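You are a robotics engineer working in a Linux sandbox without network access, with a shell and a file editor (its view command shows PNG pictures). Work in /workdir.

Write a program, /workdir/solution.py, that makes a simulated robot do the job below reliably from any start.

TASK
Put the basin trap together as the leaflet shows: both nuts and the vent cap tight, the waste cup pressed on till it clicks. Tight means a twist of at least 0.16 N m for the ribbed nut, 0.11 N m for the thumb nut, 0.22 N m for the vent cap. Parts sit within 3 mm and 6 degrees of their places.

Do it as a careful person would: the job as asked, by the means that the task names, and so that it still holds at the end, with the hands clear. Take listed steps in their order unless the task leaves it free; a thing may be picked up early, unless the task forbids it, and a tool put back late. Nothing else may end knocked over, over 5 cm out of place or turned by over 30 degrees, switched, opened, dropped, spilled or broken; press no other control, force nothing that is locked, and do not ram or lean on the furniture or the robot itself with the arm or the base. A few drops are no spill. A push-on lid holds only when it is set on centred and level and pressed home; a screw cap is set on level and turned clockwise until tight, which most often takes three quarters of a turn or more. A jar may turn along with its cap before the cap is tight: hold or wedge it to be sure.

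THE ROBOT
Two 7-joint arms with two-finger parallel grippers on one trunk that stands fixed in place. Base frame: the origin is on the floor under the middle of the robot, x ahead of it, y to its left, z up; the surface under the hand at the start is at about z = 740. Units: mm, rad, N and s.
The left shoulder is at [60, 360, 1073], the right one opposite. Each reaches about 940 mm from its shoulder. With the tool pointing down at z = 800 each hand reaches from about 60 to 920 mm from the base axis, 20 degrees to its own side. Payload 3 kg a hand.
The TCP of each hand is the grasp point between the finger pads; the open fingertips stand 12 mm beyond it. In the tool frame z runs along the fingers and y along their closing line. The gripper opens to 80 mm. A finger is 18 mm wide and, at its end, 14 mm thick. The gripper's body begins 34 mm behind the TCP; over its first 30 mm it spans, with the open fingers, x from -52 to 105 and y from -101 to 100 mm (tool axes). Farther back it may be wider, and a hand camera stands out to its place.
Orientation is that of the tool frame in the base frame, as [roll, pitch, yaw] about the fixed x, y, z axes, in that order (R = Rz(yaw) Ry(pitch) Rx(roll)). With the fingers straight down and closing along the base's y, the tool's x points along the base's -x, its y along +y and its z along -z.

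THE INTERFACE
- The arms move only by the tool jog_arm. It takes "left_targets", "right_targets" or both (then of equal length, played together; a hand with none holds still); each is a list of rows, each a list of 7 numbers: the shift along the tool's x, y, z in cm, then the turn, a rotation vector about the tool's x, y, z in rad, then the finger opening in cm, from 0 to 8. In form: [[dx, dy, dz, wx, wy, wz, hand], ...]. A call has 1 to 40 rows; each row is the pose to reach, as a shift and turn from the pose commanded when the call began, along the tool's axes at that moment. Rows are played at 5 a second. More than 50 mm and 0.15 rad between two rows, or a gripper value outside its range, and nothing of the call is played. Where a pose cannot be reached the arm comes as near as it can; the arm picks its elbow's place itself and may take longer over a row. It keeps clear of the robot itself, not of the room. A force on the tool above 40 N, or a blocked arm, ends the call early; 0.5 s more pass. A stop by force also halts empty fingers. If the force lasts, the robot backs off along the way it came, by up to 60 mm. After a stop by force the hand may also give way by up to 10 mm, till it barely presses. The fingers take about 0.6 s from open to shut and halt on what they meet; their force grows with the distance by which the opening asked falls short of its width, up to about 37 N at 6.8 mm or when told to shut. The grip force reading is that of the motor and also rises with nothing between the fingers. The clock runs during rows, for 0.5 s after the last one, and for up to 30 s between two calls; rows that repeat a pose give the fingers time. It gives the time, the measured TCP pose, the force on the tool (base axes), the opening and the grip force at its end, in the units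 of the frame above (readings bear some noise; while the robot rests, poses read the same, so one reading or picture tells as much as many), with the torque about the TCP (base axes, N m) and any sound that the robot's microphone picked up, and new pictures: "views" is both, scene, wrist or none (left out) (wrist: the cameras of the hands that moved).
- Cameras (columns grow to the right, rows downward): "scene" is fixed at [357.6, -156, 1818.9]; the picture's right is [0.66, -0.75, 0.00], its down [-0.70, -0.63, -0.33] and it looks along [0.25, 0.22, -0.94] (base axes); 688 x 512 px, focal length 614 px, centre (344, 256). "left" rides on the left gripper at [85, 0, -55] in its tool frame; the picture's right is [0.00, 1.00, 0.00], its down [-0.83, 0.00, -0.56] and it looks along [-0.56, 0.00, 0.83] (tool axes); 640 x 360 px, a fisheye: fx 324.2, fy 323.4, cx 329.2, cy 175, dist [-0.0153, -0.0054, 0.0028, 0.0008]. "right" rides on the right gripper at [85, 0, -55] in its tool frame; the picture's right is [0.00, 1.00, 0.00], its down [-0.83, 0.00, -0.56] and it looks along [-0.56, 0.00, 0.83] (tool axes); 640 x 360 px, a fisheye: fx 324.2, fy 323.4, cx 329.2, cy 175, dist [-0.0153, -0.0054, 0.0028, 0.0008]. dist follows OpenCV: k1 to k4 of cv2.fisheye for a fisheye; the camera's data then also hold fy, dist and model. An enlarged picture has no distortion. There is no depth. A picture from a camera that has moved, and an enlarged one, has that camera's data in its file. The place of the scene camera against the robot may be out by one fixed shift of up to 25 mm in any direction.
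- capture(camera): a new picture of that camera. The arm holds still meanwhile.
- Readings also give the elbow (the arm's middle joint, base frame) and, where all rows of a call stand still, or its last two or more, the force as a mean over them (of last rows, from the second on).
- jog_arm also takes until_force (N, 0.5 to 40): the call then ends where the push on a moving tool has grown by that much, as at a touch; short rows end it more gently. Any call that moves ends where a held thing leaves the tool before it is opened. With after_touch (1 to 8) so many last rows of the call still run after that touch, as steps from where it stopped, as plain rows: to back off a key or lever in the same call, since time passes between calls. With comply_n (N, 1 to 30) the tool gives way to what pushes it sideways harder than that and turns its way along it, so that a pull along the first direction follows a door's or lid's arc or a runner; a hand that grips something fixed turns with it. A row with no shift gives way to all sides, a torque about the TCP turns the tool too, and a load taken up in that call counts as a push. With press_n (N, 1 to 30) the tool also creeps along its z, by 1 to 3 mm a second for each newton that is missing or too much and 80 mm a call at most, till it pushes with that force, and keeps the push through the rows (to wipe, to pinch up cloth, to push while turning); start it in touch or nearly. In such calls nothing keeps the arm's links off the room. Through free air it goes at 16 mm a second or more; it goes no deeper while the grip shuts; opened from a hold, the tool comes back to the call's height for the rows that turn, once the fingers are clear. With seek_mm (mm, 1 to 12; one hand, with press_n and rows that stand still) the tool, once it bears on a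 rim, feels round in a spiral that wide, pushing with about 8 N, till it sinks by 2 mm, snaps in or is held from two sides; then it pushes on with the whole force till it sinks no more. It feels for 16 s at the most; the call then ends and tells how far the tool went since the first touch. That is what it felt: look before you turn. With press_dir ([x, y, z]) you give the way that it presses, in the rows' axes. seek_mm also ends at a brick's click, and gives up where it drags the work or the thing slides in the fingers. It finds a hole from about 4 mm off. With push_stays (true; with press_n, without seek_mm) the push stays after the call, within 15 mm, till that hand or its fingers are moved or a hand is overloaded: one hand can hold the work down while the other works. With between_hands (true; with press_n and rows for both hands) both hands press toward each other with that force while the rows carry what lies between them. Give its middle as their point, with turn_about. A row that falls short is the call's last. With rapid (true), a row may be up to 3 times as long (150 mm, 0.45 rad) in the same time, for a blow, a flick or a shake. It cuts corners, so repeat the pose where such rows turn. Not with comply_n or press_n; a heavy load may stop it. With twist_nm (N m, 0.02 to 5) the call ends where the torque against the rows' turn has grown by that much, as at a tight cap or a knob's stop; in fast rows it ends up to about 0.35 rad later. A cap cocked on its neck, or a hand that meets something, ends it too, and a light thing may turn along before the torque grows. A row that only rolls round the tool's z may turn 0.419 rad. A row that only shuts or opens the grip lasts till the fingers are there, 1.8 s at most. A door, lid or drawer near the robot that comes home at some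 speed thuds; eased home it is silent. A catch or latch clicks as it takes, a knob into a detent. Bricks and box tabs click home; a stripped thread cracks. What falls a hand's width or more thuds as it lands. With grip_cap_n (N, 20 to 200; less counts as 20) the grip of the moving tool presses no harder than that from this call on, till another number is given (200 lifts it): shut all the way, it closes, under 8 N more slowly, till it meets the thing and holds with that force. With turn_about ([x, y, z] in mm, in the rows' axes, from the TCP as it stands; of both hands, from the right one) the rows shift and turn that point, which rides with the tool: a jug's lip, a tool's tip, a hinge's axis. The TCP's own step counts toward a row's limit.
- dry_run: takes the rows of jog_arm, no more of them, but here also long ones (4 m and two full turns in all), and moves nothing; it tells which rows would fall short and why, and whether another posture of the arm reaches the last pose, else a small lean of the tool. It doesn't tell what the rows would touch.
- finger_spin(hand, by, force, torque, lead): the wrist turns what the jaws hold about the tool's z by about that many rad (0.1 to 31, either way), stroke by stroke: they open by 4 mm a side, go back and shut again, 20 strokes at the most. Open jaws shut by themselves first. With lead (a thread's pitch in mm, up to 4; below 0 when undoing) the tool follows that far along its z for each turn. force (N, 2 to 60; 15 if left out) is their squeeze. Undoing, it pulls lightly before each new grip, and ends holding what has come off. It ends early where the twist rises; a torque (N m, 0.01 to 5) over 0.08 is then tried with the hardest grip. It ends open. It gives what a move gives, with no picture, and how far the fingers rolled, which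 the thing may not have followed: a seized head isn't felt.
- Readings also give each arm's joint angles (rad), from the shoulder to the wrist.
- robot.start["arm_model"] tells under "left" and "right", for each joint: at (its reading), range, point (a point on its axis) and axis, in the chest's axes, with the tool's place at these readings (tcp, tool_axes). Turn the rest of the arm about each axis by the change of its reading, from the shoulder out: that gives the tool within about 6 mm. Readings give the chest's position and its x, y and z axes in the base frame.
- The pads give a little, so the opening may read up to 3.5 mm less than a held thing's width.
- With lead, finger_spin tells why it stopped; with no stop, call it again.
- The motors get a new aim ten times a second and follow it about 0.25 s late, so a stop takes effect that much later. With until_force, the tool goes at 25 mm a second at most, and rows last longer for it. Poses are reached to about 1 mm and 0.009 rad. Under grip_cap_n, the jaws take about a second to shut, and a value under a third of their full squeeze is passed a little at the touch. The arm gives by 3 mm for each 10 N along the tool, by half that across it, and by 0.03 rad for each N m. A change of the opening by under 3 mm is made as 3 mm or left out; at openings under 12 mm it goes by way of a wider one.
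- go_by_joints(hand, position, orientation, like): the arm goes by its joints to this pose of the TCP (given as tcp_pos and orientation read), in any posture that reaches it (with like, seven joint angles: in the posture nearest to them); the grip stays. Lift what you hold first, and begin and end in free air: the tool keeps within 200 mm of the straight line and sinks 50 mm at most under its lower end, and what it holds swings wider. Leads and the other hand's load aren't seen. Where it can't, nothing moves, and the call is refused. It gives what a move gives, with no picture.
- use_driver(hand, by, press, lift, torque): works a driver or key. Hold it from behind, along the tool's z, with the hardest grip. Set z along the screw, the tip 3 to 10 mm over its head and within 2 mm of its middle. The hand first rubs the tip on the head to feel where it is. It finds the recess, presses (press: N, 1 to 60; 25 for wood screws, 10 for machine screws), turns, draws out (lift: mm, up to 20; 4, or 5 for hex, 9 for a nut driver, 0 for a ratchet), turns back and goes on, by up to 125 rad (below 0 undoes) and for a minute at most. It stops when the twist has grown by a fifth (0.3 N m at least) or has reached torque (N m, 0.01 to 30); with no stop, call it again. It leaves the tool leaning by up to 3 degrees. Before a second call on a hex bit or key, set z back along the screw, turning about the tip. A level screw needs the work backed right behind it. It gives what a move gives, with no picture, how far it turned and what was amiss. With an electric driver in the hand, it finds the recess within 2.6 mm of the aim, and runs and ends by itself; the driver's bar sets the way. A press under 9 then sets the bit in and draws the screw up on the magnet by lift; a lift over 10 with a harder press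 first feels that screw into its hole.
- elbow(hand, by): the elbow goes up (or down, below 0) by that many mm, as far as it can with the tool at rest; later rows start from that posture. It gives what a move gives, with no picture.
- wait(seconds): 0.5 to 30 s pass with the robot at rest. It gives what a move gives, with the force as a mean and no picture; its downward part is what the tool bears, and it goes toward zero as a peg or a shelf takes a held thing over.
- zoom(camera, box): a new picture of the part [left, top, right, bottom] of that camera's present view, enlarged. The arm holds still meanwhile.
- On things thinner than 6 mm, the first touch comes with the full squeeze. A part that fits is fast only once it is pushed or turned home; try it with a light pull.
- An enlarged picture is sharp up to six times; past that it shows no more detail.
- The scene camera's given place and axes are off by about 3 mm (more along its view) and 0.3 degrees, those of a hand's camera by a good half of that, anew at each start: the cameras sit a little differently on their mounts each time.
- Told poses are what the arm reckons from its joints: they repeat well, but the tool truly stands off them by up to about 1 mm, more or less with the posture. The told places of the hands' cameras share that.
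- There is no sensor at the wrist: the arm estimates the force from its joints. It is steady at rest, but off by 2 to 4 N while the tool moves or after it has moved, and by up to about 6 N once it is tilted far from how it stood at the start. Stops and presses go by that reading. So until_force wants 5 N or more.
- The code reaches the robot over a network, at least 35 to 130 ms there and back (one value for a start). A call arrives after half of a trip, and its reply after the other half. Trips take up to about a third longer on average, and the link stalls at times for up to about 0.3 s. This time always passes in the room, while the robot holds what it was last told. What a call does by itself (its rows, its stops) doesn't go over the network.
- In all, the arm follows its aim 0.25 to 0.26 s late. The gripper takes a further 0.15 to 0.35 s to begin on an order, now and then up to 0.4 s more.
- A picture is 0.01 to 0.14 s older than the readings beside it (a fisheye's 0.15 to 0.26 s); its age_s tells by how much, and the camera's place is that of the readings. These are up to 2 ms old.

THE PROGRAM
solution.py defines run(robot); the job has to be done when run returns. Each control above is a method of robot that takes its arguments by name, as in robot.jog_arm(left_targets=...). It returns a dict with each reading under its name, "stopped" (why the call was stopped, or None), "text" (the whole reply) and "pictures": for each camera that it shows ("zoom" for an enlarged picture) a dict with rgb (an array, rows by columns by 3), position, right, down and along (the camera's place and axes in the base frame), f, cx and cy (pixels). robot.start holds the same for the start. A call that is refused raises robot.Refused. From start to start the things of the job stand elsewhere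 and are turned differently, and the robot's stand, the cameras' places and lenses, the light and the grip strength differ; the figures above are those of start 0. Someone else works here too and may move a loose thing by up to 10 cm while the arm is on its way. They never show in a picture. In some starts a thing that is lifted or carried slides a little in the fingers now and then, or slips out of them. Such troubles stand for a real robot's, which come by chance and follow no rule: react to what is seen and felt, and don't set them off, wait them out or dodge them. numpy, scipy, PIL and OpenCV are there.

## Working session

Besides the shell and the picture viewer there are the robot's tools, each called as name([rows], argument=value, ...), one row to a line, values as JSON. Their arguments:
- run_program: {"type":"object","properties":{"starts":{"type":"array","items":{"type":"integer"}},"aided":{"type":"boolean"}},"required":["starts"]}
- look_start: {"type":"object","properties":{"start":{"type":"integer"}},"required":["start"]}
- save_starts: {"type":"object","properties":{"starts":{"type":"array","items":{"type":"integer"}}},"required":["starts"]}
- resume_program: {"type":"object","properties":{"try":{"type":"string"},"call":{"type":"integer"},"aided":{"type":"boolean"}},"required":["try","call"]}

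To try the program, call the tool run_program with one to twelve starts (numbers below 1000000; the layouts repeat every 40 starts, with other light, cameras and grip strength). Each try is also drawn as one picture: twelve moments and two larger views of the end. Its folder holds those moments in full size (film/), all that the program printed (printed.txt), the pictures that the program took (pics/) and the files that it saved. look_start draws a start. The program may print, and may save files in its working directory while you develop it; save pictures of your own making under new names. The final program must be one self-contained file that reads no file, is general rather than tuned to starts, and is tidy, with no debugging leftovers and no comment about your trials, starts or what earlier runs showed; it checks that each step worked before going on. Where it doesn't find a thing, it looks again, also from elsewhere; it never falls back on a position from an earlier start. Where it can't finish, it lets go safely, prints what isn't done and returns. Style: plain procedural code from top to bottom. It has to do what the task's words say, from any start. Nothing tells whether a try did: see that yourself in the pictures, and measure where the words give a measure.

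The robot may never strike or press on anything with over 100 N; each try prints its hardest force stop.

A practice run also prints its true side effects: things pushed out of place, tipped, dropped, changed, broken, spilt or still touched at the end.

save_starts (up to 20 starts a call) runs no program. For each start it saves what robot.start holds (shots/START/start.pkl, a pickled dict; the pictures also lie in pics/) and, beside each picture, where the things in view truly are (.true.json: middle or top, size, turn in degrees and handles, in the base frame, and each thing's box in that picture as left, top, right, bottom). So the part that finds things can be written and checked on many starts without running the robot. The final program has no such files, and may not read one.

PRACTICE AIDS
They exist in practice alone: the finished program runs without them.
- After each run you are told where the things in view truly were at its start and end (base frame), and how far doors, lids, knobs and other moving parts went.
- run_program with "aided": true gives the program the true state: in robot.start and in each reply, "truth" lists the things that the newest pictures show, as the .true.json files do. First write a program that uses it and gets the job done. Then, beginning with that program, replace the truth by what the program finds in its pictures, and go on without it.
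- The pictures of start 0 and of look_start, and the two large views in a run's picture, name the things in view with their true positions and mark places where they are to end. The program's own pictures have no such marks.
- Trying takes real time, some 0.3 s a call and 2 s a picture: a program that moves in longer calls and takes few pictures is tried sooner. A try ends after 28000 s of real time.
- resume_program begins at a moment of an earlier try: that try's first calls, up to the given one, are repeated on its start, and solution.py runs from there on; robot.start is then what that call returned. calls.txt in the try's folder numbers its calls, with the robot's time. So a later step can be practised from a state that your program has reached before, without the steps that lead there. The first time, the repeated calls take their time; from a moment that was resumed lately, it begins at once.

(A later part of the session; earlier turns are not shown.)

```bash
cd /workdir; cat src/30_motion.py src/40_survey.py
```

```text
# ---------------------------------------------------------------- moving and looking

ARMS = {hand: {'bias': np.zeros(3), 'lens_shift': np.zeros(3), 'opening': 80.0, 'holds': None} for hand in ('left', 'right')}
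FIXTURES = {}  # trap, board and leaflet: (middle of the foot, yaw)
PARTS = {}  # the necks, and each part that has been seen and isn't held: (foot, axis)
LAST_SEEN = {}  # each part whose place is in doubt: where to look for it first
MOUNTED = []
PUSHED = []
CLICKS = []


class Trouble(Exception):
    """A step did not go as it should."""


def note(reply):
    """Keeps the readings of a reply."""
    for hand, arm in ARMS.items():
        if hand + '_tcp_pos' in reply:
            at = reply[hand + '_tcp_pos'] + arm['bias']
            if np.linalg.norm(at - arm.get('at', 0)) > 0.3:
                arm['aim'] = at
            arm['at'] = at
            arm['axes'] = Rotation.from_euler('xyz', reply[hand + '_orientation']).as_matrix()
            arm['width'] = reply[hand + '_width']
            arm['force'] = np.array(reply[hand + '_ft_force'], float)
            arm['joints'] = np.array(reply[hand + '_joint angles'], float)
    if 'snap' in str(reply.get('heard')) or 'click' in str(reply.get('heard')):
        CLICKS.append(reply['heard'])
    return reply


def read_start(robot):
    note(robot.start)
    for hand, arm in ARMS.items():
        lens = {key: value for key, value in robot.start['pictures'][hand].items() if key != 'rgb'}
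        for key in ('right', 'down', 'along'):
            lens[key] = lens[key] @ arm['axes']
        lens['position'] = (lens['position'] - arm['at']) @ arm['axes']
        model = {key: np.array(value, float) for key, value in robot.start['arm_model'][hand].items()}
        for key in ('point', 'axis', 'tcp', 'tool_axes'):
            model[key] = model[key] @ robot.start['chest axes']
        for key in ('point', 'tcp'):
            model[key] += robot.start['chest position']
        arm.update(model=model, shoulder=model['point'][0], lens=lens)


def tool_axes(yaw, lean=0.0):
    """Fingers down. At yaw 0 the camera is on the robot's side; a lean above 0 swings the fingertips away from it."""
    return turn(UP * yaw) @ np.diag([-1.0, 1.0, -1.0]) @ turn([0, -lean, 0])


def bearing(hand, at):
    """The direction in which points lie from the hand's shoulder."""
    offset = at - ARMS[hand]['shoulder']
    return np.arctan2(offset[..., 1], offset[..., 0])


def easy_yaw(hand, at):
    """The yaw of a tool over this point that has the wrist in the middle of its range."""
    model = ARMS[hand]['model']
    return bearing(hand, at) - model['axis'][6] @ model['tool_axes'][2] * model['range'][6].mean()


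def heading(hand, at, axes):
    """The tool's yaw, counted so that it runs on without a jump over the whole range of the wrist."""
    middle = easy_yaw(hand, at)
    return middle + (np.arctan2(-axes[..., 0, 1], axes[..., 1, 1]) - middle + np.pi) % (2 * np.pi) - np.pi


def poses_between(hand, start, end, step):
    """Tool poses along a straight line, so many mm apart at most. The wrist turns the way that is open to it."""
    yaw = heading(hand, *end) - heading(hand, *start)
    tip = Rotation.from_matrix(start[1].T @ turn(-UP * yaw) @ end[1]).as_rotvec()
    count = int(max(np.linalg.norm(end[0] - start[0]) / step, (abs(yaw) + np.linalg.norm(tip)) / 0.14)) + 1
    return [(start[0] + (end[0] - start[0]) * s, turn(UP * yaw * s) @ start[1] @ turn(tip * s))
            for s in np.arange(1, count + 1) / count]


def follow(robot, hand, poses, **options):
    """Takes the tool through these poses, one a row. Gives the reason if it was stopped on the way.

    Rows count from the pose last commanded (the aim), round which the measured one scatters."""
    arm = ARMS[hand]
    while poses:
        turned = np.cumsum([np.linalg.norm(a[1] - b[1]) for a, b in zip([(0, arm['axes'])] + poses, poses)])
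        count = min(np.searchsorted(turned, 4.0), 40)
        batch, poses = poses[:count], poses[count:]
        rows = [[*map(float, (at - arm['aim']) @ arm['axes'] / 10),
                 *map(float, Rotation.from_matrix(arm['axes'].T @ axes).as_rotvec()), arm['opening'] / 10] for at, axes in batch]
        reply = note(robot.jog_arm(**{hand + '_targets': rows}, **{key: value for key, value in options.items() if value}))
        if arm['holds'] and ('left the tool' in (reply['stopped'] or '') or arm['width'] < 0.4 * arm['holds']['width']):
            raise lost(hand)
        miss = arm['at'] - batch[-1][0]
        if reply['stopped'] or ('out of reach' in reply['text'] and np.linalg.norm(miss) > 4):
            return reply['stopped'] or 'out of reach'
        if np.linalg.norm(miss) < 2.5:
            arm['aim'] = batch[-1][0] + 0.35 * miss


def lost(hand):
    """Notes that a part has slipped out of a hand, and gives the trouble to raise."""
    arm = ARMS[hand]
    name, arm['holds'] = arm['holds']['name'], None
    LAST_SEEN[name] = arm['at']
    return Trouble(f'the {TITLE[name]} slipped out of the fingers')


def move(robot, hand, at=None, axes=None, opening=None, step=30.0, rest=0, **options):
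    """Moves the tool in a straight line by so many mm a row, then rests for some rows. Gives the reason of a stop."""
    arm = ARMS[hand]
    goal = arm['at'] if at is None else at, arm['axes'] if axes is None else axes
    if opening is not None:
        arm['opening'] = float(np.clip(opening, 0, 80))
    return follow(robot, hand, poses_between(hand, (arm['at'], arm['axes']), goal, step) + [goal] * rest, **options)


def load_pose(hand):
    """The foot and the axis of the part that a hand holds."""
    arm = ARMS[hand]
    return arm['at'] + arm['axes'] @ arm['holds']['foot'], arm['axes'] @ arm['holds']['axis']


def hand_camera(hand):
    """The data of a hand's camera where it is now."""
    arm = ARMS[hand]
    camera = dict(arm['lens'], position=arm['at'] + arm['axes'] @ (arm['lens']['position'] + arm['lens_shift']))
    for key in ('right', 'down', 'along'):
        camera[key] = arm['axes'] @ camera[key]
    return camera


def box_corners(x, y, z):
    return np.array([(a, b, c) for a in x for b in y for c in z], float)


def finger_mask(picture, at, axes, width):
    """What a hand's own fingers cover in its picture."""
    mask, gap = np.zeros(picture['rgb'].shape[:2], np.uint8), width / 2
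    pad = box_corners((-10.5, 10.5), (gap - 1.5, gap + 16), (-12, 12.5))
    shank = np.vstack([box_corners((-11, 11), (gap + 5, gap + 17), [-10]), box_corners((-12, 12), (gap + 14, gap + 29), [-36])])
    for side in (-1, 1):
        for corners in (pad, shank):
            paint_hull(mask, picture, at + (corners * [1, side, 1]) @ axes.T)
    return mask


def close_up(robot, hand, points, margin):
    """An enlarged picture of these points with so many mm round them; what stands before them is marked as hidden."""
    arm, camera = ARMS[hand], hand_camera(hand)
    pixels = project(camera, points)
    border = margin * camera['f'] / np.linalg.norm(points.mean(0) - camera['position'])
    low, high = np.maximum(pixels.min(0) - border, 0), np.minimum(pixels.max(0) + border, [640, 360])
    if (high - low).min() < 12:
        raise Trouble('the place is out of view')
    picture = dict(robot.zoom(camera=hand, box=[int(v) for v in (*low, *high)])['pictures']['zoom'])
    picture['position'] = picture['position'] + arm['axes'] @ arm['lens_shift'] + arm['bias']
    picture['hidden'] = finger_mask(picture, arm['at'], arm['axes'], arm['width'])
    if points[:, 2].min() < TABLE + 40 and not arm['holds']:
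        hide_fixtures(picture, points[:, 2].max() - TABLE)
    return picture


def stack_under(name, foot):
    """The neck and the mounted parts that share this part's place, each with the height of its foot over this one's."""
    return [(other, PARTS[other][0][2] - foot[2]) for other in ('inlet', 'vent', *MOUNTED)
            if other != name and np.linalg.norm((PARTS[other][0] - foot)[:2]) < 10]


def measure(robot, hand, name, foot, axis=UP, sideways=3.0, above=-12, **search):
    """The fit of a part or a neck to an enlarged picture."""
    holds = ARMS[hand]['holds']
    picture = close_up(robot, hand, hull_points(name, foot, axis, above), sideways + 3)
    if holds and holds['name'] != name:
        paint_hull(picture['hidden'], picture, hull_points(holds['name'], *load_pose(hand)))
    return fit_part(picture, name, foot, axis, sideways, above=above, stack=stack_under(name, foot), **search)


# ---------------------------------------------------------------- finding things in wide pictures

# log(green / red), log(green / blue) and log(green), each less that of the table top: middles, then spreads.
COLOURS = {
    'table': ((0, 0, -0.1), (0.09, 0.08, 0.45)),
    'white': ((-0.25, -0.18, 0.3), (0.06, 0.07, 0.45)),
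    'dark': ((-0.31, -0.08, -1.15), (0.11, 0.14, 0.42)),
    'wood': ((-0.47, 0.19, 0), (0.1, 0.13, 0.45)),
    'blue': ((-0.1, -0.58, -0.35), (0.16, 0.17, 0.4)),
    'red': ((-1.05, 0.08, -0.5), (0.22, 0.16, 0.4)),
    'green': ((0.3, 0.42, 0.0), (0.16, 0.15, 0.45)),
    'yellow': ((-0.43, 1.15, 0.1), (0.17, 0.36, 0.5)),
}
LOOKS = {'pipe': ('white', 'dark', 'blue'), 'washer': ('blue',), 'nut': ('white', 'dark'), 'ring': ('red',),
         'seat': ('green',), 'float': ('yellow',), 'cap': ('white', 'dark'), 'cup': ('white', 'dark', 'yellow'),
         'gasket': ('dark',), 'strainer': ('white', 'dark'), 'thumb': ('yellow',), 'cover': ('white', 'dark')}

# The things that stay on the table are told by patches seen from above: colour, height, x and y ranges, weight.
# Their x points away from the robot and their y to its left.
PATCHES = {
    'trap': [('wood', 12, (-50, 50), (-110, 110), 2), ('wood', 12, (-62, 62), (-122, 122), -1),
             ('white', 100, (-18, 18), (-125, 62), 2), ('white', 100, (-30, 30), (-137, 74), -1)],
    'board': [('wood', 11, (-30, 30), (-145, 145), 2), ('wood', 11, (-40, 40), (-155, 155), -1),
              ('table', 11, (-30, 30), (-145, 145), -2), ('table', 11, (-40, 40), (-155, 155), 1)],
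    'leaflet': [('table', 0, (-116, -96), (-210, 210), 1), ('table', 0, (-96, -76), (-210, 210), -1),
                ('white', 0, (-96, -76), (-210, 210), 0.5),
                ('table', 40, (-86, -46), (-230, 230), 1), ('table', 40, (-86, -46), (-210, 210), -1.5)],
}
# Their solid blocks: x, y and z ranges.
BLOCKS = {
    'trap': [((-50, 50), (-110, 110), (0, 12)), ((-33, 33), (-51, 51), (0, 59)), ((-20, 20), (25, 66), (0, 122)),
             ((-22, 22), (-132, -45), (76, 128)), ((-20, 20), (-66, -25), (0, 145))],
    'board': [((-30, 30), (-145, 145), (0, 17))],
    'leaflet': [((-96 + 0.5 * z, 97), (-210, 210), (z, z + 5)) for z in range(0, 265, 5)],
}
CELL = 3.0
GRID = np.stack(np.meshgrid(np.arange(240, 1200, CELL), np.arange(-760, 860, CELL), indexing='ij'), -1)
BARE = np.zeros(GRID.shape[:2], bool)  # where the table top has been seen


def placed(name, points):
    """Points of a fixture's own frame in the base frame."""
    middle, yaw = FIXTURES[name]
    return middle + np.asarray(points, float) @ turn(UP * yaw).T


def ground(point):
    """The height of what a part would lie on at this place."""
    for name in ('trap', 'board'):
        middle, yaw = FIXTURES[name]
        x, y, z = BLOCKS[name][0]
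        if (np.abs((point - middle) @ turn(UP * yaw))[:2] < [x[1], y[1]]).all():
            return TABLE + z[1]
    return TABLE


def tint_of(rgb):
    light = np.log(cv2.GaussianBlur(rgb.astype(np.float32), (0, 0), 0.6) + 10)
    return np.dstack([light[..., 1] - light[..., 0], light[..., 1] - light[..., 2], light[..., 1]])


def table_tint(rgb):
    """The tint that the green table top has in a wide picture."""
    tint = tint_of(rgb)
    greenish = (tint[..., 0] > 0.12) & (tint[..., 1] > 0.03)
    return np.median(tint[greenish] if greenish.any() else tint.reshape(-1, 3), 0)


def colour_maps(rgb, table):
    """For each colour, how likely each pixel is to be of it."""
    tint = tint_of(rgb) - table
    near = {colour: (1 + (((tint - np.float32(middle)) / np.float32(spread)) ** 2).sum(2) / 6) ** -5
            for colour, (middle, spread) in COLOURS.items()}
    total = sum(near.values()) + 1e-5
    return {colour: m / total for colour, m in near.items()}


def colour_share(picture, table, name, fit):
    """How much of what a close picture should show of a part has the part's colour."""
    frame = swing(UP, fit.axis)
    points = SKIN[name].reshape(-1, 3)[::3]
    points = points[in_sight(points, (picture['position'] - fit.foot) @ frame, [(name, 0), *stack_under(name, fit.foot)])]
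    small = cv2.resize(picture['rgb'], None, fx=0.25, fy=0.25, interpolation=cv2.INTER_AREA)
    colours = colour_maps(small, table)
    u, v = np.clip(project(picture, fit.foot + points @ frame.T) / 4, 0, np.array(small.shape[1::-1]) - 1).astype(int).T
    shown = picture['hidden'][4 * v, 4 * u] == 0
    return sum(colours[colour][v, u] for colour in LOOKS[name]) @ shown / (shown.sum() + 1)


def as_view(picture, hand_at, hand_axes, width):
    """A hand's wide picture with its colour maps; what the hand itself covers is marked as hidden."""
    view = dict(picture, colours=colour_maps(picture['rgb'], table_tint(picture['rgb'])))
    view['hidden'] = cv2.dilate(finger_mask(view, hand_at, hand_axes, width), np.ones((9, 9), np.uint8))
    view['hidden'][-36:] = 1
    view['hidden'][:, :16] = 1
    view['hidden'][:, -16:] = 1
    return view


def from_above(views, colours, z):
    """How much of these colours the views show, on the whole, at each cell of the level z."""
    points = np.dstack([GRID, np.full(GRID.shape[:2], z)])
    total, count = 0, 0.05
    for view in views:
        levels = view.setdefault('levels', {})
        if z not in levels:
            pixels = project(view, points).astype(np.float32)
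            steep = unit(view['position'] - points)[..., 2].astype(np.float32)
            levels[z] = pixels, steep ** 4 * cv2.remap(1 - view['hidden'], pixels, None, cv2.INTER_NEAREST)
        pixels, weight = levels[z]
        total = total + weight * cv2.remap(sum(view['colours'][c] for c in colours), pixels, None, cv2.INTER_LINEAR)
        count = count + weight
    return total / count


def find_fixture(views, name, allowed):
    """The foot's middle, the yaw and the fit (0 to 1) of the place among the allowed cells that suits a fixture best."""
    patches = PATCHES[name]
    maps = {(colour, z): from_above(views, [colour], TABLE + z) for colour, z, *_ in patches}
    reach = np.arange(-84, 85) * CELL
    x, y = np.meshgrid(reach, reach, indexing='ij')
    best = -1, None, None
    for yaw in np.radians(np.arange(-40, 41, 2)):
        u, v = x * np.cos(yaw) + y * np.sin(yaw), y * np.cos(yaw) - x * np.sin(yaw)
        kernels = {key: np.zeros(x.shape, np.float32) for key in maps}
        for colour, z, (u0, u1), (v0, v1), weight in patches:
            inside = np.minimum(np.minimum(u - u0, u1 - u), np.minimum(v - v0, v1 - v))
            kernels[colour, z] += weight * np.clip(inside / CELL + 0.5, 0, 1)
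        score = sum(cv2.filter2D(maps[key], -1, kernels[key], borderType=cv2.BORDER_CONSTANT) for key in maps)
        score = np.where(allowed, score / sum(np.maximum(k, 0).sum() for k in kernels.values()), -1)
        if score.max() > best[0]:
            best = float(score.max()), np.r_[GRID.reshape(-1, 2)[score.argmax()], TABLE], yaw
    return best[1], best[2], best[0]


def hide_fixtures(view, above=0.0):
    """Marks as hidden what the trap's body, the parts on it and the leaflet cover in a view, from this height upward."""
    for name in MOUNTED:
        paint_hull(view['hidden'], view, hull_points(name, *PARTS[name]))
    for name, blocks in (('trap', BLOCKS['trap'][1:]), ('leaflet', BLOCKS['leaflet'])):
        for x, y, (low, high) in blocks:
            cuts = np.linspace(*y, 7)
            for piece in zip(cuts, cuts[1:]) if high > above else ():
                paint_hull(view['hidden'], view, placed(name, box_corners(x, piece, (max(low, above), high))))
    view['levels'] = {}


def outline_fit(views, name, foot, axis):
    """Shifts a part over the table to where its outline best bounds its colour in all views. Gives the foot and the fit."""
    rings = foot + SKIN[name] @ swing(UP, axis).T
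    middle = middle_of(name, foot, axis)
    shifts = np.array([(x, y, 0) for x in range(-14, 15) for y in range(-14, 15)], float)
    total, count = np.zeros(len(shifts)), 0.15
    for view in views:
        pixels = project(view, rings)
        low, high = pixels.min((0, 1)).astype(int) - 4, pixels.max((0, 1)).astype(int) + 6
        if (low < -20).any() or (high > [660, 380]).any():
            continue
        shape = np.zeros((high - low)[::-1], np.uint8)
        cv2.polylines(shape, np.round((pixels - low) * 16).astype(np.int32), True, 1, shift=4)
        shape = cv2.morphologyEx(shape, cv2.MORPH_CLOSE, np.ones((2, 2), np.uint8), anchor=(0, 0))
        inner = (shape - 0.2 * cv2.erode(shape, np.ones((7, 7), np.uint8))).astype(np.float32)
        outer = (cv2.dilate(shape, np.ones((7, 7), np.uint8)) - shape).astype(np.float32)
        size, centre = tuple(int(n) for n in high - low + 60), tuple(float(c) for c in (low + high - 1) / 2)
        seen = cv2.getRectSubPix(1 - view['hidden'].astype(np.float32), size, centre)
        seen[:max(0, 30 - low[1])] = 0
        colour = seen * cv2.getRectSubPix(sum(view['colours'][c] for c in LOOKS[name]), size, centre)
        sums = [cv2.matchTemplate(m, band / band.sum(), cv2.TM_CCORR) for band in (inner, outer) for m in (colour, seen)]
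        u, v = np.clip(project(view, middle + shifts) - project(view, middle) + 30.5, 0, 60).astype(int).T
        inside, inside_seen, outside, outside_seen = (s[v, u] for s in sums)
        weight = (inside_seen * outside_seen) * unit(view['position'] - middle)[2] ** 2
        total += weight * (inside / (inside_seen + 0.01) - outside / (outside_seen + 0.01))
        count = count + weight
    best = np.argmax(total / count)
    return foot + shifts[best], float((total / count)[best])


def likely_places(views, name):
    """Places on the table where a spot of the part's colour and size stands out."""
    r = np.hypot(*np.mgrid[-16:17, -16:17]) * CELL
    spot = (r <= RADIUS[name]) & (r >= (BORE[name] if name in RINGS else 0))
    halo = (r <= RADIUS[name] + 15) & ~spot
    spots = cv2.filter2D(from_above(views, LOOKS[name], TABLE + 18), -1, spot / spot.sum() - halo / halo.sum())
    on_table = cv2.GaussianBlur(from_above(views, ('table', 'wood'), TABLE), (0, 0), 35 / CELL) > 0.25
    peaks = np.flatnonzero((spots == cv2.dilate(spots, np.ones((11, 11), np.uint8))) & (spots > 0.08) & on_table)
    places = [GRID.reshape(-1, 2)[k] for k in peaks[np.argsort(-spots.ravel()[peaks])][:14]]
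    return [np.r_[place, ground(np.r_[place, 0])] for place in places]


def find_parts(views, names):
    """Shares the spots in the views out among these parts. Gives foot, axis and fit of each part that gets one."""
    places, found = [], {}
    for row, name in enumerate(names):
        for place in likely_places(views, name):
            foot, fit = outline_fit(views, name, place, UP)
            column = next((k for k, other in enumerate(places) if np.linalg.norm((other - foot)[:2]) < 19), len(places))
            if name in PARTS and fit > 0.3 and np.linalg.norm(PARTS[name][0] - foot) < 12:
                fit += 0.15
            if fit > 0.3 and fit > found.get((row, column), (0, 0, 0))[2]:
                found[row, column] = foot, UP, fit
                places += [foot] * (column == len(places))
    fits = np.zeros((len(names), len(places)))
    for key, (foot, axis, fit) in found.items():
        fits[key] = fit
    return {names[key[0]]: found[key] for key in zip(*linear_sum_assignment(-fits ** 2)) if key in found}


def likely_poses(views, name):
    """For each spot of the views that may be this part, standing or fallen, its poses there; the likeliest come first."""
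    axes = [leaning(tilt, towards) for tilt in set(RESTS[name][:45 if name in RINGS else None])
            for towards in (np.radians(np.arange(0, 360, 30)) if np.sin(tilt) > 0.1 else [0])]
    others = [middle_of(other, *PARTS[other]) for other in STEPS if other in PARTS and other not in LAST_SEEN]
    spots = []
    for place in likely_places(views, name):
        if all(np.linalg.norm((place - other)[:2]) > 19 for other in others):
            poses = []
            for axis in axes:
                foot, fit = outline_fit(views, name, laid(name, place, axis), axis)
                foot, fit = outline_fit(views, name, foot, axis) if fit > 0.2 else (foot, fit)
                if all(np.linalg.norm((middle_of(name, foot, axis) - other)[:2]) > 19 for other in others):
                    poses.append((foot, axis, fit))
            spots.append(sorted(poses, key=lambda pose: -pose[2]))
    return sorted((poses for poses in spots if poses and poses[0][2] > 0.25), key=lambda poses: -poses[0][2])
```

```bash
cd /workdir; cat src/50_reach.py src/60_look.py src/65_search.py
```

```text
# ---------------------------------------------------------------- reach and clearance

def chain(hand, joints):
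    """For rows of joint angles: the points and the directions of the joints' axes, and the tool's place and axes."""
    model = ARMS[hand]['model']
    spin, shift = np.tile(np.eye(3), (len(joints), 1, 1)), np.zeros((len(joints), 3))
    points, directions = [], []
    for k in range(7):
        points.append(spin @ model['point'][k] + shift)
        directions.append(spin @ model['axis'][k])
        spin = turn(directions[k] * (joints[:, k] - model['at'][k])[:, None]) @ spin
        shift = points[k] - spin @ model['point'][k]
    return np.stack(points, 1), np.stack(directions, 1), spin @ model['tcp'] + shift, spin @ model['tool_axes'].T


def solve_joints(hand, ats, axes, joints):
    """Joint angles for tool poses, sought from the given ones, and how far each set stays from the joints' ends."""
    low, high = ARMS[hand]['model']['range'].T
    for damping in np.geomspace(100, 3, 30):
        points, directions, at, frames = chain(hand, joints)
        miss = np.c_[ats - at, 300 * Rotation.from_matrix(axes @ frames.transpose(0, 2, 1)).as_rotvec()]
        rates = np.concatenate([np.cross(directions, at[:, None] - points), 300 * directions], 2)
        step = rates @ np.linalg.solve(rates.transpose(0, 2, 1) @ rates + damping ** 2 * np.eye(6), miss[..., None])
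        joints = np.clip(joints + np.clip(step[..., 0], -0.4, 0.4), low, high)
    leeway = np.minimum(joints - low, high - joints).min(1)
    return joints, np.where(np.linalg.norm(miss, axis=1) < 0.5, leeway, -1)


def box_skin(x, y, z, step):
    """Points on the faces of a box."""
    sides = [np.linspace(a, b, int(np.ceil((b - a) / step)) + 1) for a, b in (x, y, z)]
    grid = np.stack(np.meshgrid(*sides), -1).reshape(-1, 3)
    return grid[((grid == grid.min(0)) | (grid == grid.max(0))).any(1)]


# The gripper's body, its camera and the last two links in the tool frame, and the lower half of a ball.
HAND = np.vstack([*[box_skin((-x, x), (-101, 101), (z, z), 11) for x, z in zip(np.linspace(21, 30, 6), np.linspace(-33, -100, 6))],
                  box_skin((-52, -26), (-17, 17), (-90, -49), 12), box_skin((26, 76), (-14, 14), (-95, -60), 14),
                  [88, 0, -57] + box_skin((-13, 13), (-13, 13), (-13, 13), 9) @ turn([0, 0.59, 0]),
                  box_skin((-33, 33), (44, 92), (-157, -106), 16), box_skin((-12, 12), (-101, -44), (-150, -106), 16),
                  *[circle(45 if z > -160 else 49, z, 24) for z in range(-106, -300, -24)]])
BALL = np.vstack([circle(np.sin(a), -np.cos(a), int(3 + 22 * np.sin(a))) for a in np.arange(0.1, 1.6, 0.28)])
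# The forearm as balls: how far back from the wrist, how far toward the robot's middle, and the radius.
FOREARM = np.array([(0, -5, 58), (0, 40, 56), (0, 80, 56), (50, 85, 46), (95, 80, 40), (140, 70, 40), (190, 50, 46),
                    (240, 20, 58), (290, 0, 62), (340, 0, 64), (390, 0, 70)])


def tool_points(opening, holds=None):
    """Points all over the hand, its fingers and what they hold, in the tool frame."""
    gap = opening / 2
    finger = np.vstack([box_skin((-9, 9), (gap, gap + 15), (-12, 12), 5), box_skin((-11, 11), (gap + 5, gap + 28), (-34, -22), 8)])
    load = [hull_points(holds['name'], holds['foot'], holds['axis'])] if holds else []
    return np.vstack([HAND, finger, finger * [1, -1, 1], *load])


def arm_points(hand, joints, tool):
    """Points all over the tool and under the forearm, for rows of joint angles."""
    points, directions, at, axes = chain(hand, joints)
    sign = np.sign(ARMS[hand]['shoulder'][1])
    middles = points[:, 4:5] + sign * FOREARM[:, :2] @ (directions[:, 4:6] * [[1], [-1]])
    balls = middles[:, :, None] + FOREARM[:, 2, None, None] * BALL
    return np.concatenate([at[:, None] + tool @ axes.transpose(0, 2, 1), balls.reshape(len(joints), -1, 3)], 1)


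def within_reach(hand, ats, axes):
    """Places of the tool, drawn in where the arm would be fully stretched, and how many mm it is short of that."""
    model = ARMS[hand]['model']
    shoulder, elbow, wrist = model['point'][[0, 3, 5]]
    offset, pointing = model['tool_axes'] @ (model['tcp'] - wrist), axes[..., 2]
    line = ats - offset[2] * pointing - shoulder
    line -= np.hypot(*offset[:2]) * unit(line - pointing * (line * pointing).sum(-1, keepdims=True))
    spare = np.linalg.norm(elbow - shoulder) + np.linalg.norm(wrist - elbow) - np.linalg.norm(line, axis=-1)
    return ats + unit(line * [1, 1, 0]) * 1.1 * np.minimum(spare - 3, 0)[..., None], spare


def elbow_up(hand, ats, axes):
    """The arm's usual posture for tool poses, and how far it stays from the joints' ends."""
    model = ARMS[hand]['model']
    roll = model['axis'][6] @ model['tool_axes'][2]
    seeds = np.tile([0, 0.5, 0, 1.7, 0, 0.94, 0], (len(ats), 1))
    seeds[:, 0] = bearing(hand, ats) * model['axis'][0][2]
    seeds[:, 6] = (bearing(hand, ats) - heading(hand, ats, axes)) * roll
    return solve_joints(hand, within_reach(hand, ats, axes)[0], axes, seeds)


def cells_of(points):
    """The rows and columns of the grid that lie under these points."""
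    cells = np.clip(np.round((points[..., :2] - GRID[0, 0]) / CELL), 0, np.array(GRID.shape[:2]) - 1).astype(np.int32)
    return cells[..., 0], cells[..., 1]


def heights(parts, skip=()):
    """The height of the fixtures and of these parts at each cell."""
    solids = [placed(name, box_corners(*block)) for name in FIXTURES if name not in skip for block in BLOCKS[name]]
    for name, (foot, axis) in parts.items():
        rims = hull_points(name, foot, axis).reshape(-1, 20, 3)
        solids += [] if name in skip else list(np.concatenate([rims, np.roll(rims, 1, 0)], 1))
    field = np.full(GRID.shape[:2], TABLE, np.float32)
    for points in sorted(solids, key=lambda solid: solid[:, 2].max()):
        cv2.fillConvexPoly(field, cv2.convexHull(np.stack(cells_of(points)[::-1], 1)), float(points[:, 2].max()))
    return field


def widened(field, margin):
    size = 2 * round(margin / CELL) + 1
    return cv2.dilate(field, cv2.getStructuringElement(cv2.MORPH_ELLIPSE, (size, size)))


def room(points, field, floor):
    """How many mm, up to 21, each set of points keeps from all that stands out of the floor; -1 if it meets something."""
    cells, kept = cells_of(points), np.full(len(points), -1.0)
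    for margin in (0, 3, 6, 9, 15, 21):
        tops = widened(field, margin)[cells]
        kept[(points[..., 2] >= np.where(tops > floor + 0.5, tops + min(margin, 9), floor)).all(1)] = margin
    return kept


def ease(hand, ats, axes, tool, field, floor, least_spare=4.0):
    """How well the arm stands at each of these tool poses; below 0 it can't, or it comes too near something."""
    (joints, leeway), spare = elbow_up(hand, ats, axes), within_reach(hand, ats, axes)[1]
    kept = room(arm_points(hand, joints, tool), field, floor)
    twist = np.abs(heading(hand, ats, axes) - easy_yaw(hand, ats))
    merit = 10 + np.sqrt(np.clip(kept, 0, 15)) * 2 + np.sqrt(np.clip(spare, 0, 64)) - 0.4 * twist ** 2
    return np.where((kept >= 3) & (spare > least_spare) & (leeway > 0.03) & (twist < 2.55), merit, -1)


Pose = namedtuple('Pose', 'hand at axes ease')


def easiest(poses):
    """The easiest of these poses; None if the arm can take none of them."""
    return max((pose for pose in poses if pose.ease >= 0), key=lambda pose: pose.ease, default=None)


def poses_over(hand, at, tool, field, floor, least_spare, aside=0.0):
    """The choices of holding the tool straight down at a place, or so far from it along the tool's y, all round."""
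    frames = np.array([tool_axes(easy_yaw(hand, at) + yaw) for yaw in np.linspace(-2.2, 2.2, 23)])
    ats = at + aside * frames[..., 1]
    return [Pose(hand, *choice) for choice in zip(ats, frames, ease(hand, ats, frames, tool, field, floor, least_spare))]


def resting_pose(hand):
    shoulder = ARMS[hand]['shoulder']
    return shoulder + [290, 70 * np.sign(shoulder[1]), 50], tool_axes(0)


def go_by_joints(robot, hand, at, axes, joints):
    """Takes a hand to a pose in the posture nearest to these joint angles, if the robot finds a way. Tells whether it did."""
    position, orientation = at - ARMS[hand]['bias'], Rotation.from_matrix(axes).as_euler('xyz')
    try:
        note(robot.go_by_joints(hand=hand, position=position.tolist(), orientation=orientation.tolist(), like=joints.tolist()))
    except robot.Refused:
        return False
    return True


def raise_elbow(robot, hand):
    """The elbow drifts sideways as the wrist turns. This brings it back up, where it is clear of the room."""
    shoulder, elbow, wrist = chain(hand, ARMS[hand]['joints'][None])[0][0, [0, 3, 5]]
    if angle_between(unit(np.cross(wrist - shoulder, elbow - shoulder)), unit(np.cross(wrist - shoulder, UP))) > 0.3:
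        note(robot.elbow(hand=hand, by=200))


def park(robot, hand):
    """Takes a hand up and to its own side, with the arm in its usual posture."""
    at, axes = resting_pose(hand)
    joints = elbow_up(hand, at[None], axes[None])[0][0]
    if np.linalg.norm(ARMS[hand]['at'] - at) > 70:
        pass_over(robot, hand, at, axes)
        if np.abs(ARMS[hand]['joints'] - joints).max() > 0.25:
            go_by_joints(robot, hand, at, axes, joints)


def travel(robot, hand, at, axes, opening=None):
    """Takes a hand to a pose, with the other one out of the way."""
    for other in ARMS:
        if other != hand and 'steadies' not in ARMS[other]:
            park(robot, other)
    pass_over(robot, hand, at, axes, opening)


def pass_over(robot, hand, at, axes, opening=None):
    """Takes a hand to a pose, or as near as it reaches, along a path that rises over whatever stands between.

    A part is carried no higher than need be."""
    arm = ARMS[hand]
    poses = [(arm['at'], arm['axes'])] + poses_between(hand, (arm['at'], arm['axes']), (at, axes), 25)
    ats, frames = (np.array(column) for column in zip(*poses))
    if arm['holds']:
        ats[1:-1, 2] = ats[:, 2].min()
    tool = np.vstack([tool_points(width, arm['holds']) for width in {arm['width'], opening or arm['width']}])
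    points = arm_points(hand, elbow_up(hand, ats, frames)[0], tool)
    levels = ats[:, 2] + np.maximum(widened(heights(PARTS), 27)[cells_of(points)] + 15 - points[..., 2], 0).max(1)
    index = np.arange(len(levels))
    levels = (levels - 36 * np.maximum(np.abs(index[:, None] - index) - 1, 0)).max(1)
    ats[:, 2] = np.minimum(np.maximum.accumulate(levels), np.maximum.accumulate(levels[::-1])[::-1])
    path = list(zip(within_reach(hand, ats, frames)[0], frames))
    at = within_reach(hand, at, axes)[0]
    stopped = ats[0, 2] > arm['at'][2] + 2 and move(robot, hand, *path[0])
    arm['opening'] = arm['opening'] if opening is None else opening
    path = [(arm['at'], arm['axes']), *path[1:]]
    rows = [pose for start, end in zip(path, path[1:]) for pose in poses_between(hand, start, end, 45)] + path[-1:]
    stopped = stopped or follow(robot, hand, rows + poses_between(hand, path[-1], (at, axes), 15) + [(at, axes)] * 3)
    if stopped:
        raise Trouble(f'the {hand} hand did not get through: {stopped}')
    raise_elbow(robot, hand)


# ---------------------------------------------------------------- looking over the table

def look_at(robot, spots):
    """Wide views of these spots of the table, each by the hand on its side."""
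    views = []
    for x, y in sorted(spots, key=lambda spot: (spot[1] < 0, spot)):
        hand = 'right' if y < 0 else 'left'
        arm = ARMS[hand]
        offset = np.array([max(x - 50, 340), np.clip(y, -560, 600)]) - arm['shoulder'][:2]
        at = np.r_[arm['shoulder'][:2] + offset * min(1, 700 / np.linalg.norm(offset)), 1100]
        travel(robot, hand, at, tool_axes(0, np.arctan2(x - at[0] + 60, 450) - 0.59), 80)
        picture = robot.capture(camera=hand)['pictures'][hand]
        arm.setdefault('table tint', table_tint(picture['rgb']))
        picture = dict(picture, position=picture['position'] + arm['axes'] @ arm['lens_shift'] + arm['bias'])
        views.append(as_view(picture, arm['at'], arm['axes'], arm['width']))
    return views


def table_spots(rows, columns):
    """Spots of the table, given from the trap."""
    middle = FIXTURES['trap'][0]
    return [(middle[0] + x, middle[1] + y) for x in rows for y in columns]


def note_parts(views):
    """Brings the places of the loose parts up to date with what these views show. Those that have moved are in doubt."""
    for view in views:
        hide_fixtures(view)
    shown = from_above(views, COLOURS, TABLE) > 0.85
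    names = [name for name in STEPS if name not in MOUNTED and (name not in PARTS or shown[cells_of(PARTS[name][0])])]
    found = find_parts(views, names)
    for name in names:
        if name in PARTS and (name not in found or np.linalg.norm(found[name][0] - PARTS[name][0]) > 12):
            LAST_SEEN[name] = (found.get(name) or PARTS[name])[0]
        if name in found and (name in LAST_SEEN or name not in PARTS):
            PARTS[name] = found[name][:2]


def survey(robot):
    """Finds the trap, the board, the leaflet and the parts."""
    views = []
    for spots in ([(x, y) for x in (550, 770) for y in (-170, 170)], [(x, y) for x in (430, 660, 900) for y in (-330, 0, 330)]):
        views += look_at(robot, spots)
        middle, yaw, fit = find_fixture(views, 'trap', True)
        if fit > 0.35:
            break
    else:
        raise Trouble('the trap is not to be seen')
    FIXTURES['trap'] = middle, yaw
    distance = np.linalg.norm(GRID - middle[:2], axis=-1)
    for rows, columns in (((-90, 130), (-400, 450)), ((-170, 40, 250), (-300, 0, 300, 560))):
        views += look_at(robot, table_spots(rows, columns))
        FIXTURES['trap'] = find_fixture(views, 'trap', distance < 40)[:2]
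        FIXTURES['board'] = find_fixture(views, 'board', distance > 150)[:2]
        FIXTURES['leaflet'] = find_fixture(views, 'leaflet', (GRID[..., 0] > middle[0] + 120) & (distance < 550))[:2]
        note_parts(views)
        LAST_SEEN.clear()
        if all(name in PARTS for name in STEPS):
            break
    BARE[:] = from_above(views, ['table'], TABLE) > 0.6
    for name in STEPS:
        if name not in PARTS:
            LAST_SEEN[name] = middle
    PARTS['inlet'], PARTS['vent'] = ((rim, UP) for rim in placed('trap', [(0, 45, 125), (0, -45, 145)]))


def calibrate(robot, hand):
    """Finds how a hand's camera sits on its mount, by looking at one thing from three sides."""
    arm = ARMS[hand]
    for name in sorted(PARTS, key=lambda name: (name in STEPS, np.linalg.norm(PARTS[name][0] - arm['shoulder']))):
        foot = PARTS[name][0]
        at = foot + UP * (HEIGHT[name] + 55)
        frames = np.array([tool_axes(easy_yaw(hand, at) + yaw) for yaw in (1.7, 0, -1.7)])
        if name in RINGS or ease(hand, np.tile(at, (3, 1)), frames, tool_points(80), heights(PARTS), TABLE).min() < 0:
            continue
        sights = []
        for axes in frames:
            travel(robot, hand, at, axes, 80)
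            sights.append((arm['axes'], measure(robot, hand, name, foot, sideways=9, depth=7, above=-10)))
        rows = np.vstack([np.c_[np.eye(2), -axes[:2, :2]] for axes, fit in sights])
        seen = np.array([fit.foot for axes, fit in sights])
        answer = np.linalg.lstsq(rows, seen[:, :2].ravel(), rcond=None)[0]
        if min(fit.share for axes, fit in sights) > 0.7 and np.abs(rows @ answer - seen[:, :2].ravel()).max() < 0.7:
            arm['lens_shift'] = np.r_[answer[2:], seen[:, 2].mean() - foot[2]]
            return
    raise Trouble(f'the {hand} camera could not be set right')


def viewpoints(name, foot, axis=UP):
    """The easiest pose of each hand over a place from which it sees a part there, the easier one first."""
    at, field = middle_of(name, foot, axis), heights(PARTS)
    at[2] = max(hull_points(name, foot, axis)[:, 2].max() + 45, widened(field, 30)[cells_of(at)] - 15)
    poses = [easiest(poses_over(hand, at, tool_points(80), field, TABLE, -20)) for hand in ARMS]
    return {pose.hand: pose for pose in sorted(filter(None, poses), key=lambda pose: -pose.ease)}


def measure_necks(robot):
    """Measures the necks with each hand that gets over them, and makes the hands agree on where they are."""
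    measured = []
    for hand, arm in ARMS.items():
        for neck in sorted(('inlet', 'vent'), key=lambda neck: neck not in measured):
            pose = viewpoints(neck, PARTS[neck][0]).get(hand)
            if not pose or (neck in measured and arm['bias'].any()):
                continue
            travel(robot, hand, pose.at, pose.axes, 80)
            fit = measure(robot, hand, neck, PARTS[neck][0], sideways=9, depth=2)
            if fit.share < 0.7:
                raise Trouble(f'the {TITLE[neck]} is not where it seemed to be')
            off = (fit.foot - PARTS[neck][0]) * [1, 1, 0]
            if neck in measured:
                arm.update(bias=-off, at=arm['at'] - off, aim=arm['aim'] - off)
            else:
                PARTS[neck] = PARTS[neck][0] + off, UP
                measured.append(neck)
    if len(measured) < 2:
        raise Trouble('the trap is out of reach')
    middle, across = (PARTS['inlet'][0] + PARTS['vent'][0]) / 2, PARTS['inlet'][0] - PARTS['vent'][0]
    FIXTURES['trap'] = np.r_[middle[:2], TABLE], np.arctan2(-across[0], across[1])


# ---------------------------------------------------------------- looking for a part that has gone astray

def forget(name):
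    """Notes that a part isn't where it was thought to be, and gives the trouble to raise."""
    foot, axis = PARTS.pop(name)
    LAST_SEEN[name] = middle_of(name, foot, axis)
    return Trouble(f'the {TITLE[name]} is not where it should be')


def examine(robot, hand, name, guesses):
    """The fit that a close picture bears out best, starting from these guesses at a part's foot and axis; None if none."""
    picture = close_up(robot, hand, np.vstack([hull_points(name, *guess) for guess in guesses]), 12)
    fits = [fit_part(picture, name, foot, axis, 8, 5, tilt, -99, stack_under(name, foot))
            for foot, axis in guesses for tilt in ((0, 0.3) if level(axis) else (0.3,))]
    for fit in sorted(fits, key=lambda fit: -fit.support):
        if (fit.share > 0.72 and hull_points(name, fit.foot, fit.axis)[:, 2].min() > TABLE - 5
                and colour_share(picture, ARMS[hand]['table tint'], name, fit) > 0.35):
            return fit


def found(name, fit):
    foot, axis = fit.foot, fit.axis
    if name in EITHER_WAY_UP and axis[2] < 0:
        foot, axis = foot + axis * HEIGHT[name], -axis
    PARTS[name] = foot, axis
    LAST_SEEN.pop(name)


def find_on_neck(robot, name):
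    """Looks for a part on its neck, from where it belongs up to where it may have caught."""
    step = STEPS[name]
    rim = PARTS[step.neck][0]
    guesses = [(rim + UP * z, UP) for z in np.arange(step.home, max(step.set_on, step.home) + 12, 8)]
    if name in RINGS:
        for towards in np.radians(np.arange(0, 360, 45)):
            axis = leaning(0.45, towards)
            guesses.append((rim + UP * (step.set_on - 5) + 2 * axis * [1, 1, 0], axis))
    for pose in viewpoints(name, rim + UP * step.set_on).values():
        travel(robot, pose.hand, pose.at, pose.axes, 80)
        fit = examine(robot, pose.hand, name, guesses)
        if fit:
            return fit


def best_view(name, foot, axis):
    """The pose from which a hand sees most of a loose part, from as near as may be; None if no hand gets over it."""
    points, field, poses = hull_points(name, foot, axis), heights(PARTS), []
    for hand, arm in ARMS.items():
        for rise in (45, 85, 125, 165):
            at = np.r_[middle_of(name, foot, axis)[:2], points[:, 2].max() + rise]
            for pose in (pose for pose in poses_over(hand, at, tool_points(80), field, TABLE, -20) if pose.ease >= 0):
                eye = pose.at + pose.axes @ arm['lens']['position']
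                rays = points + (eye - points) * np.linspace(0.08, 0.8, 20)[:, None, None]
                share = (rays[..., 2] > field[cells_of(rays)]).all(0).mean()
                poses.append(pose._replace(ease=pose.ease + 30 * share + (165 - rise) / 10))
    return easiest(poses)


def find_on_table(robot, name, spots):
    """Looks for a part, standing or fallen, in wide views of these spots, and then closely where it seems to be."""
    views = look_at(robot, spots)
    note_parts(views)
    PARTS.pop(name, None)
    for poses in likely_poses(views, name)[:3]:
        guesses = [(foot, axis) for k, (foot, axis, fit) in enumerate(poses) if k < 3 or level(axis)]
        guesses += [(foot + axis * HEIGHT[name], -axis) for foot, axis in guesses if not level(axis)]
        pose = best_view(name, *guesses[0])
        if pose:
            travel(robot, pose.hand, pose.at, pose.axes, 80)
            fit = examine(robot, pose.hand, name, guesses)
            if fit:
                middle = middle_of(name, fit.foot, fit.axis)
                rests = laid(name, np.r_[middle[:2], ground(middle)], fit.axis)
                return fit._replace(foot=rests) if abs(rests[2] - fit.foot[2]) < 3 else fit


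def search(robot, name):
    """Looks for a part where it was last seen, then all over the table, each time from other places."""
    x, y = place = LAST_SEEN[name][:2]
    shift = np.random.default_rng().uniform(-70, 70, 2)
    PARTS.pop(name, None)
    at_neck = np.linalg.norm(place - PARTS[STEPS[name].neck][0][:2]) < 60 and all(n in MOUNTED for n in steps_before(name))
    fit = (at_neck and find_on_neck(robot, name)
           or find_on_table(robot, name, [(x - 70, y - 70), (x - 70, y + 70), (x + 110, y)])
           or find_on_table(robot, name, table_spots(shift[0] + [-120, 110], shift[1] + [-500, -170, 170, 500])))
    if not fit:
        raise Trouble(f'the {TITLE[name]} is not to be seen')
    found(name, fit)
```

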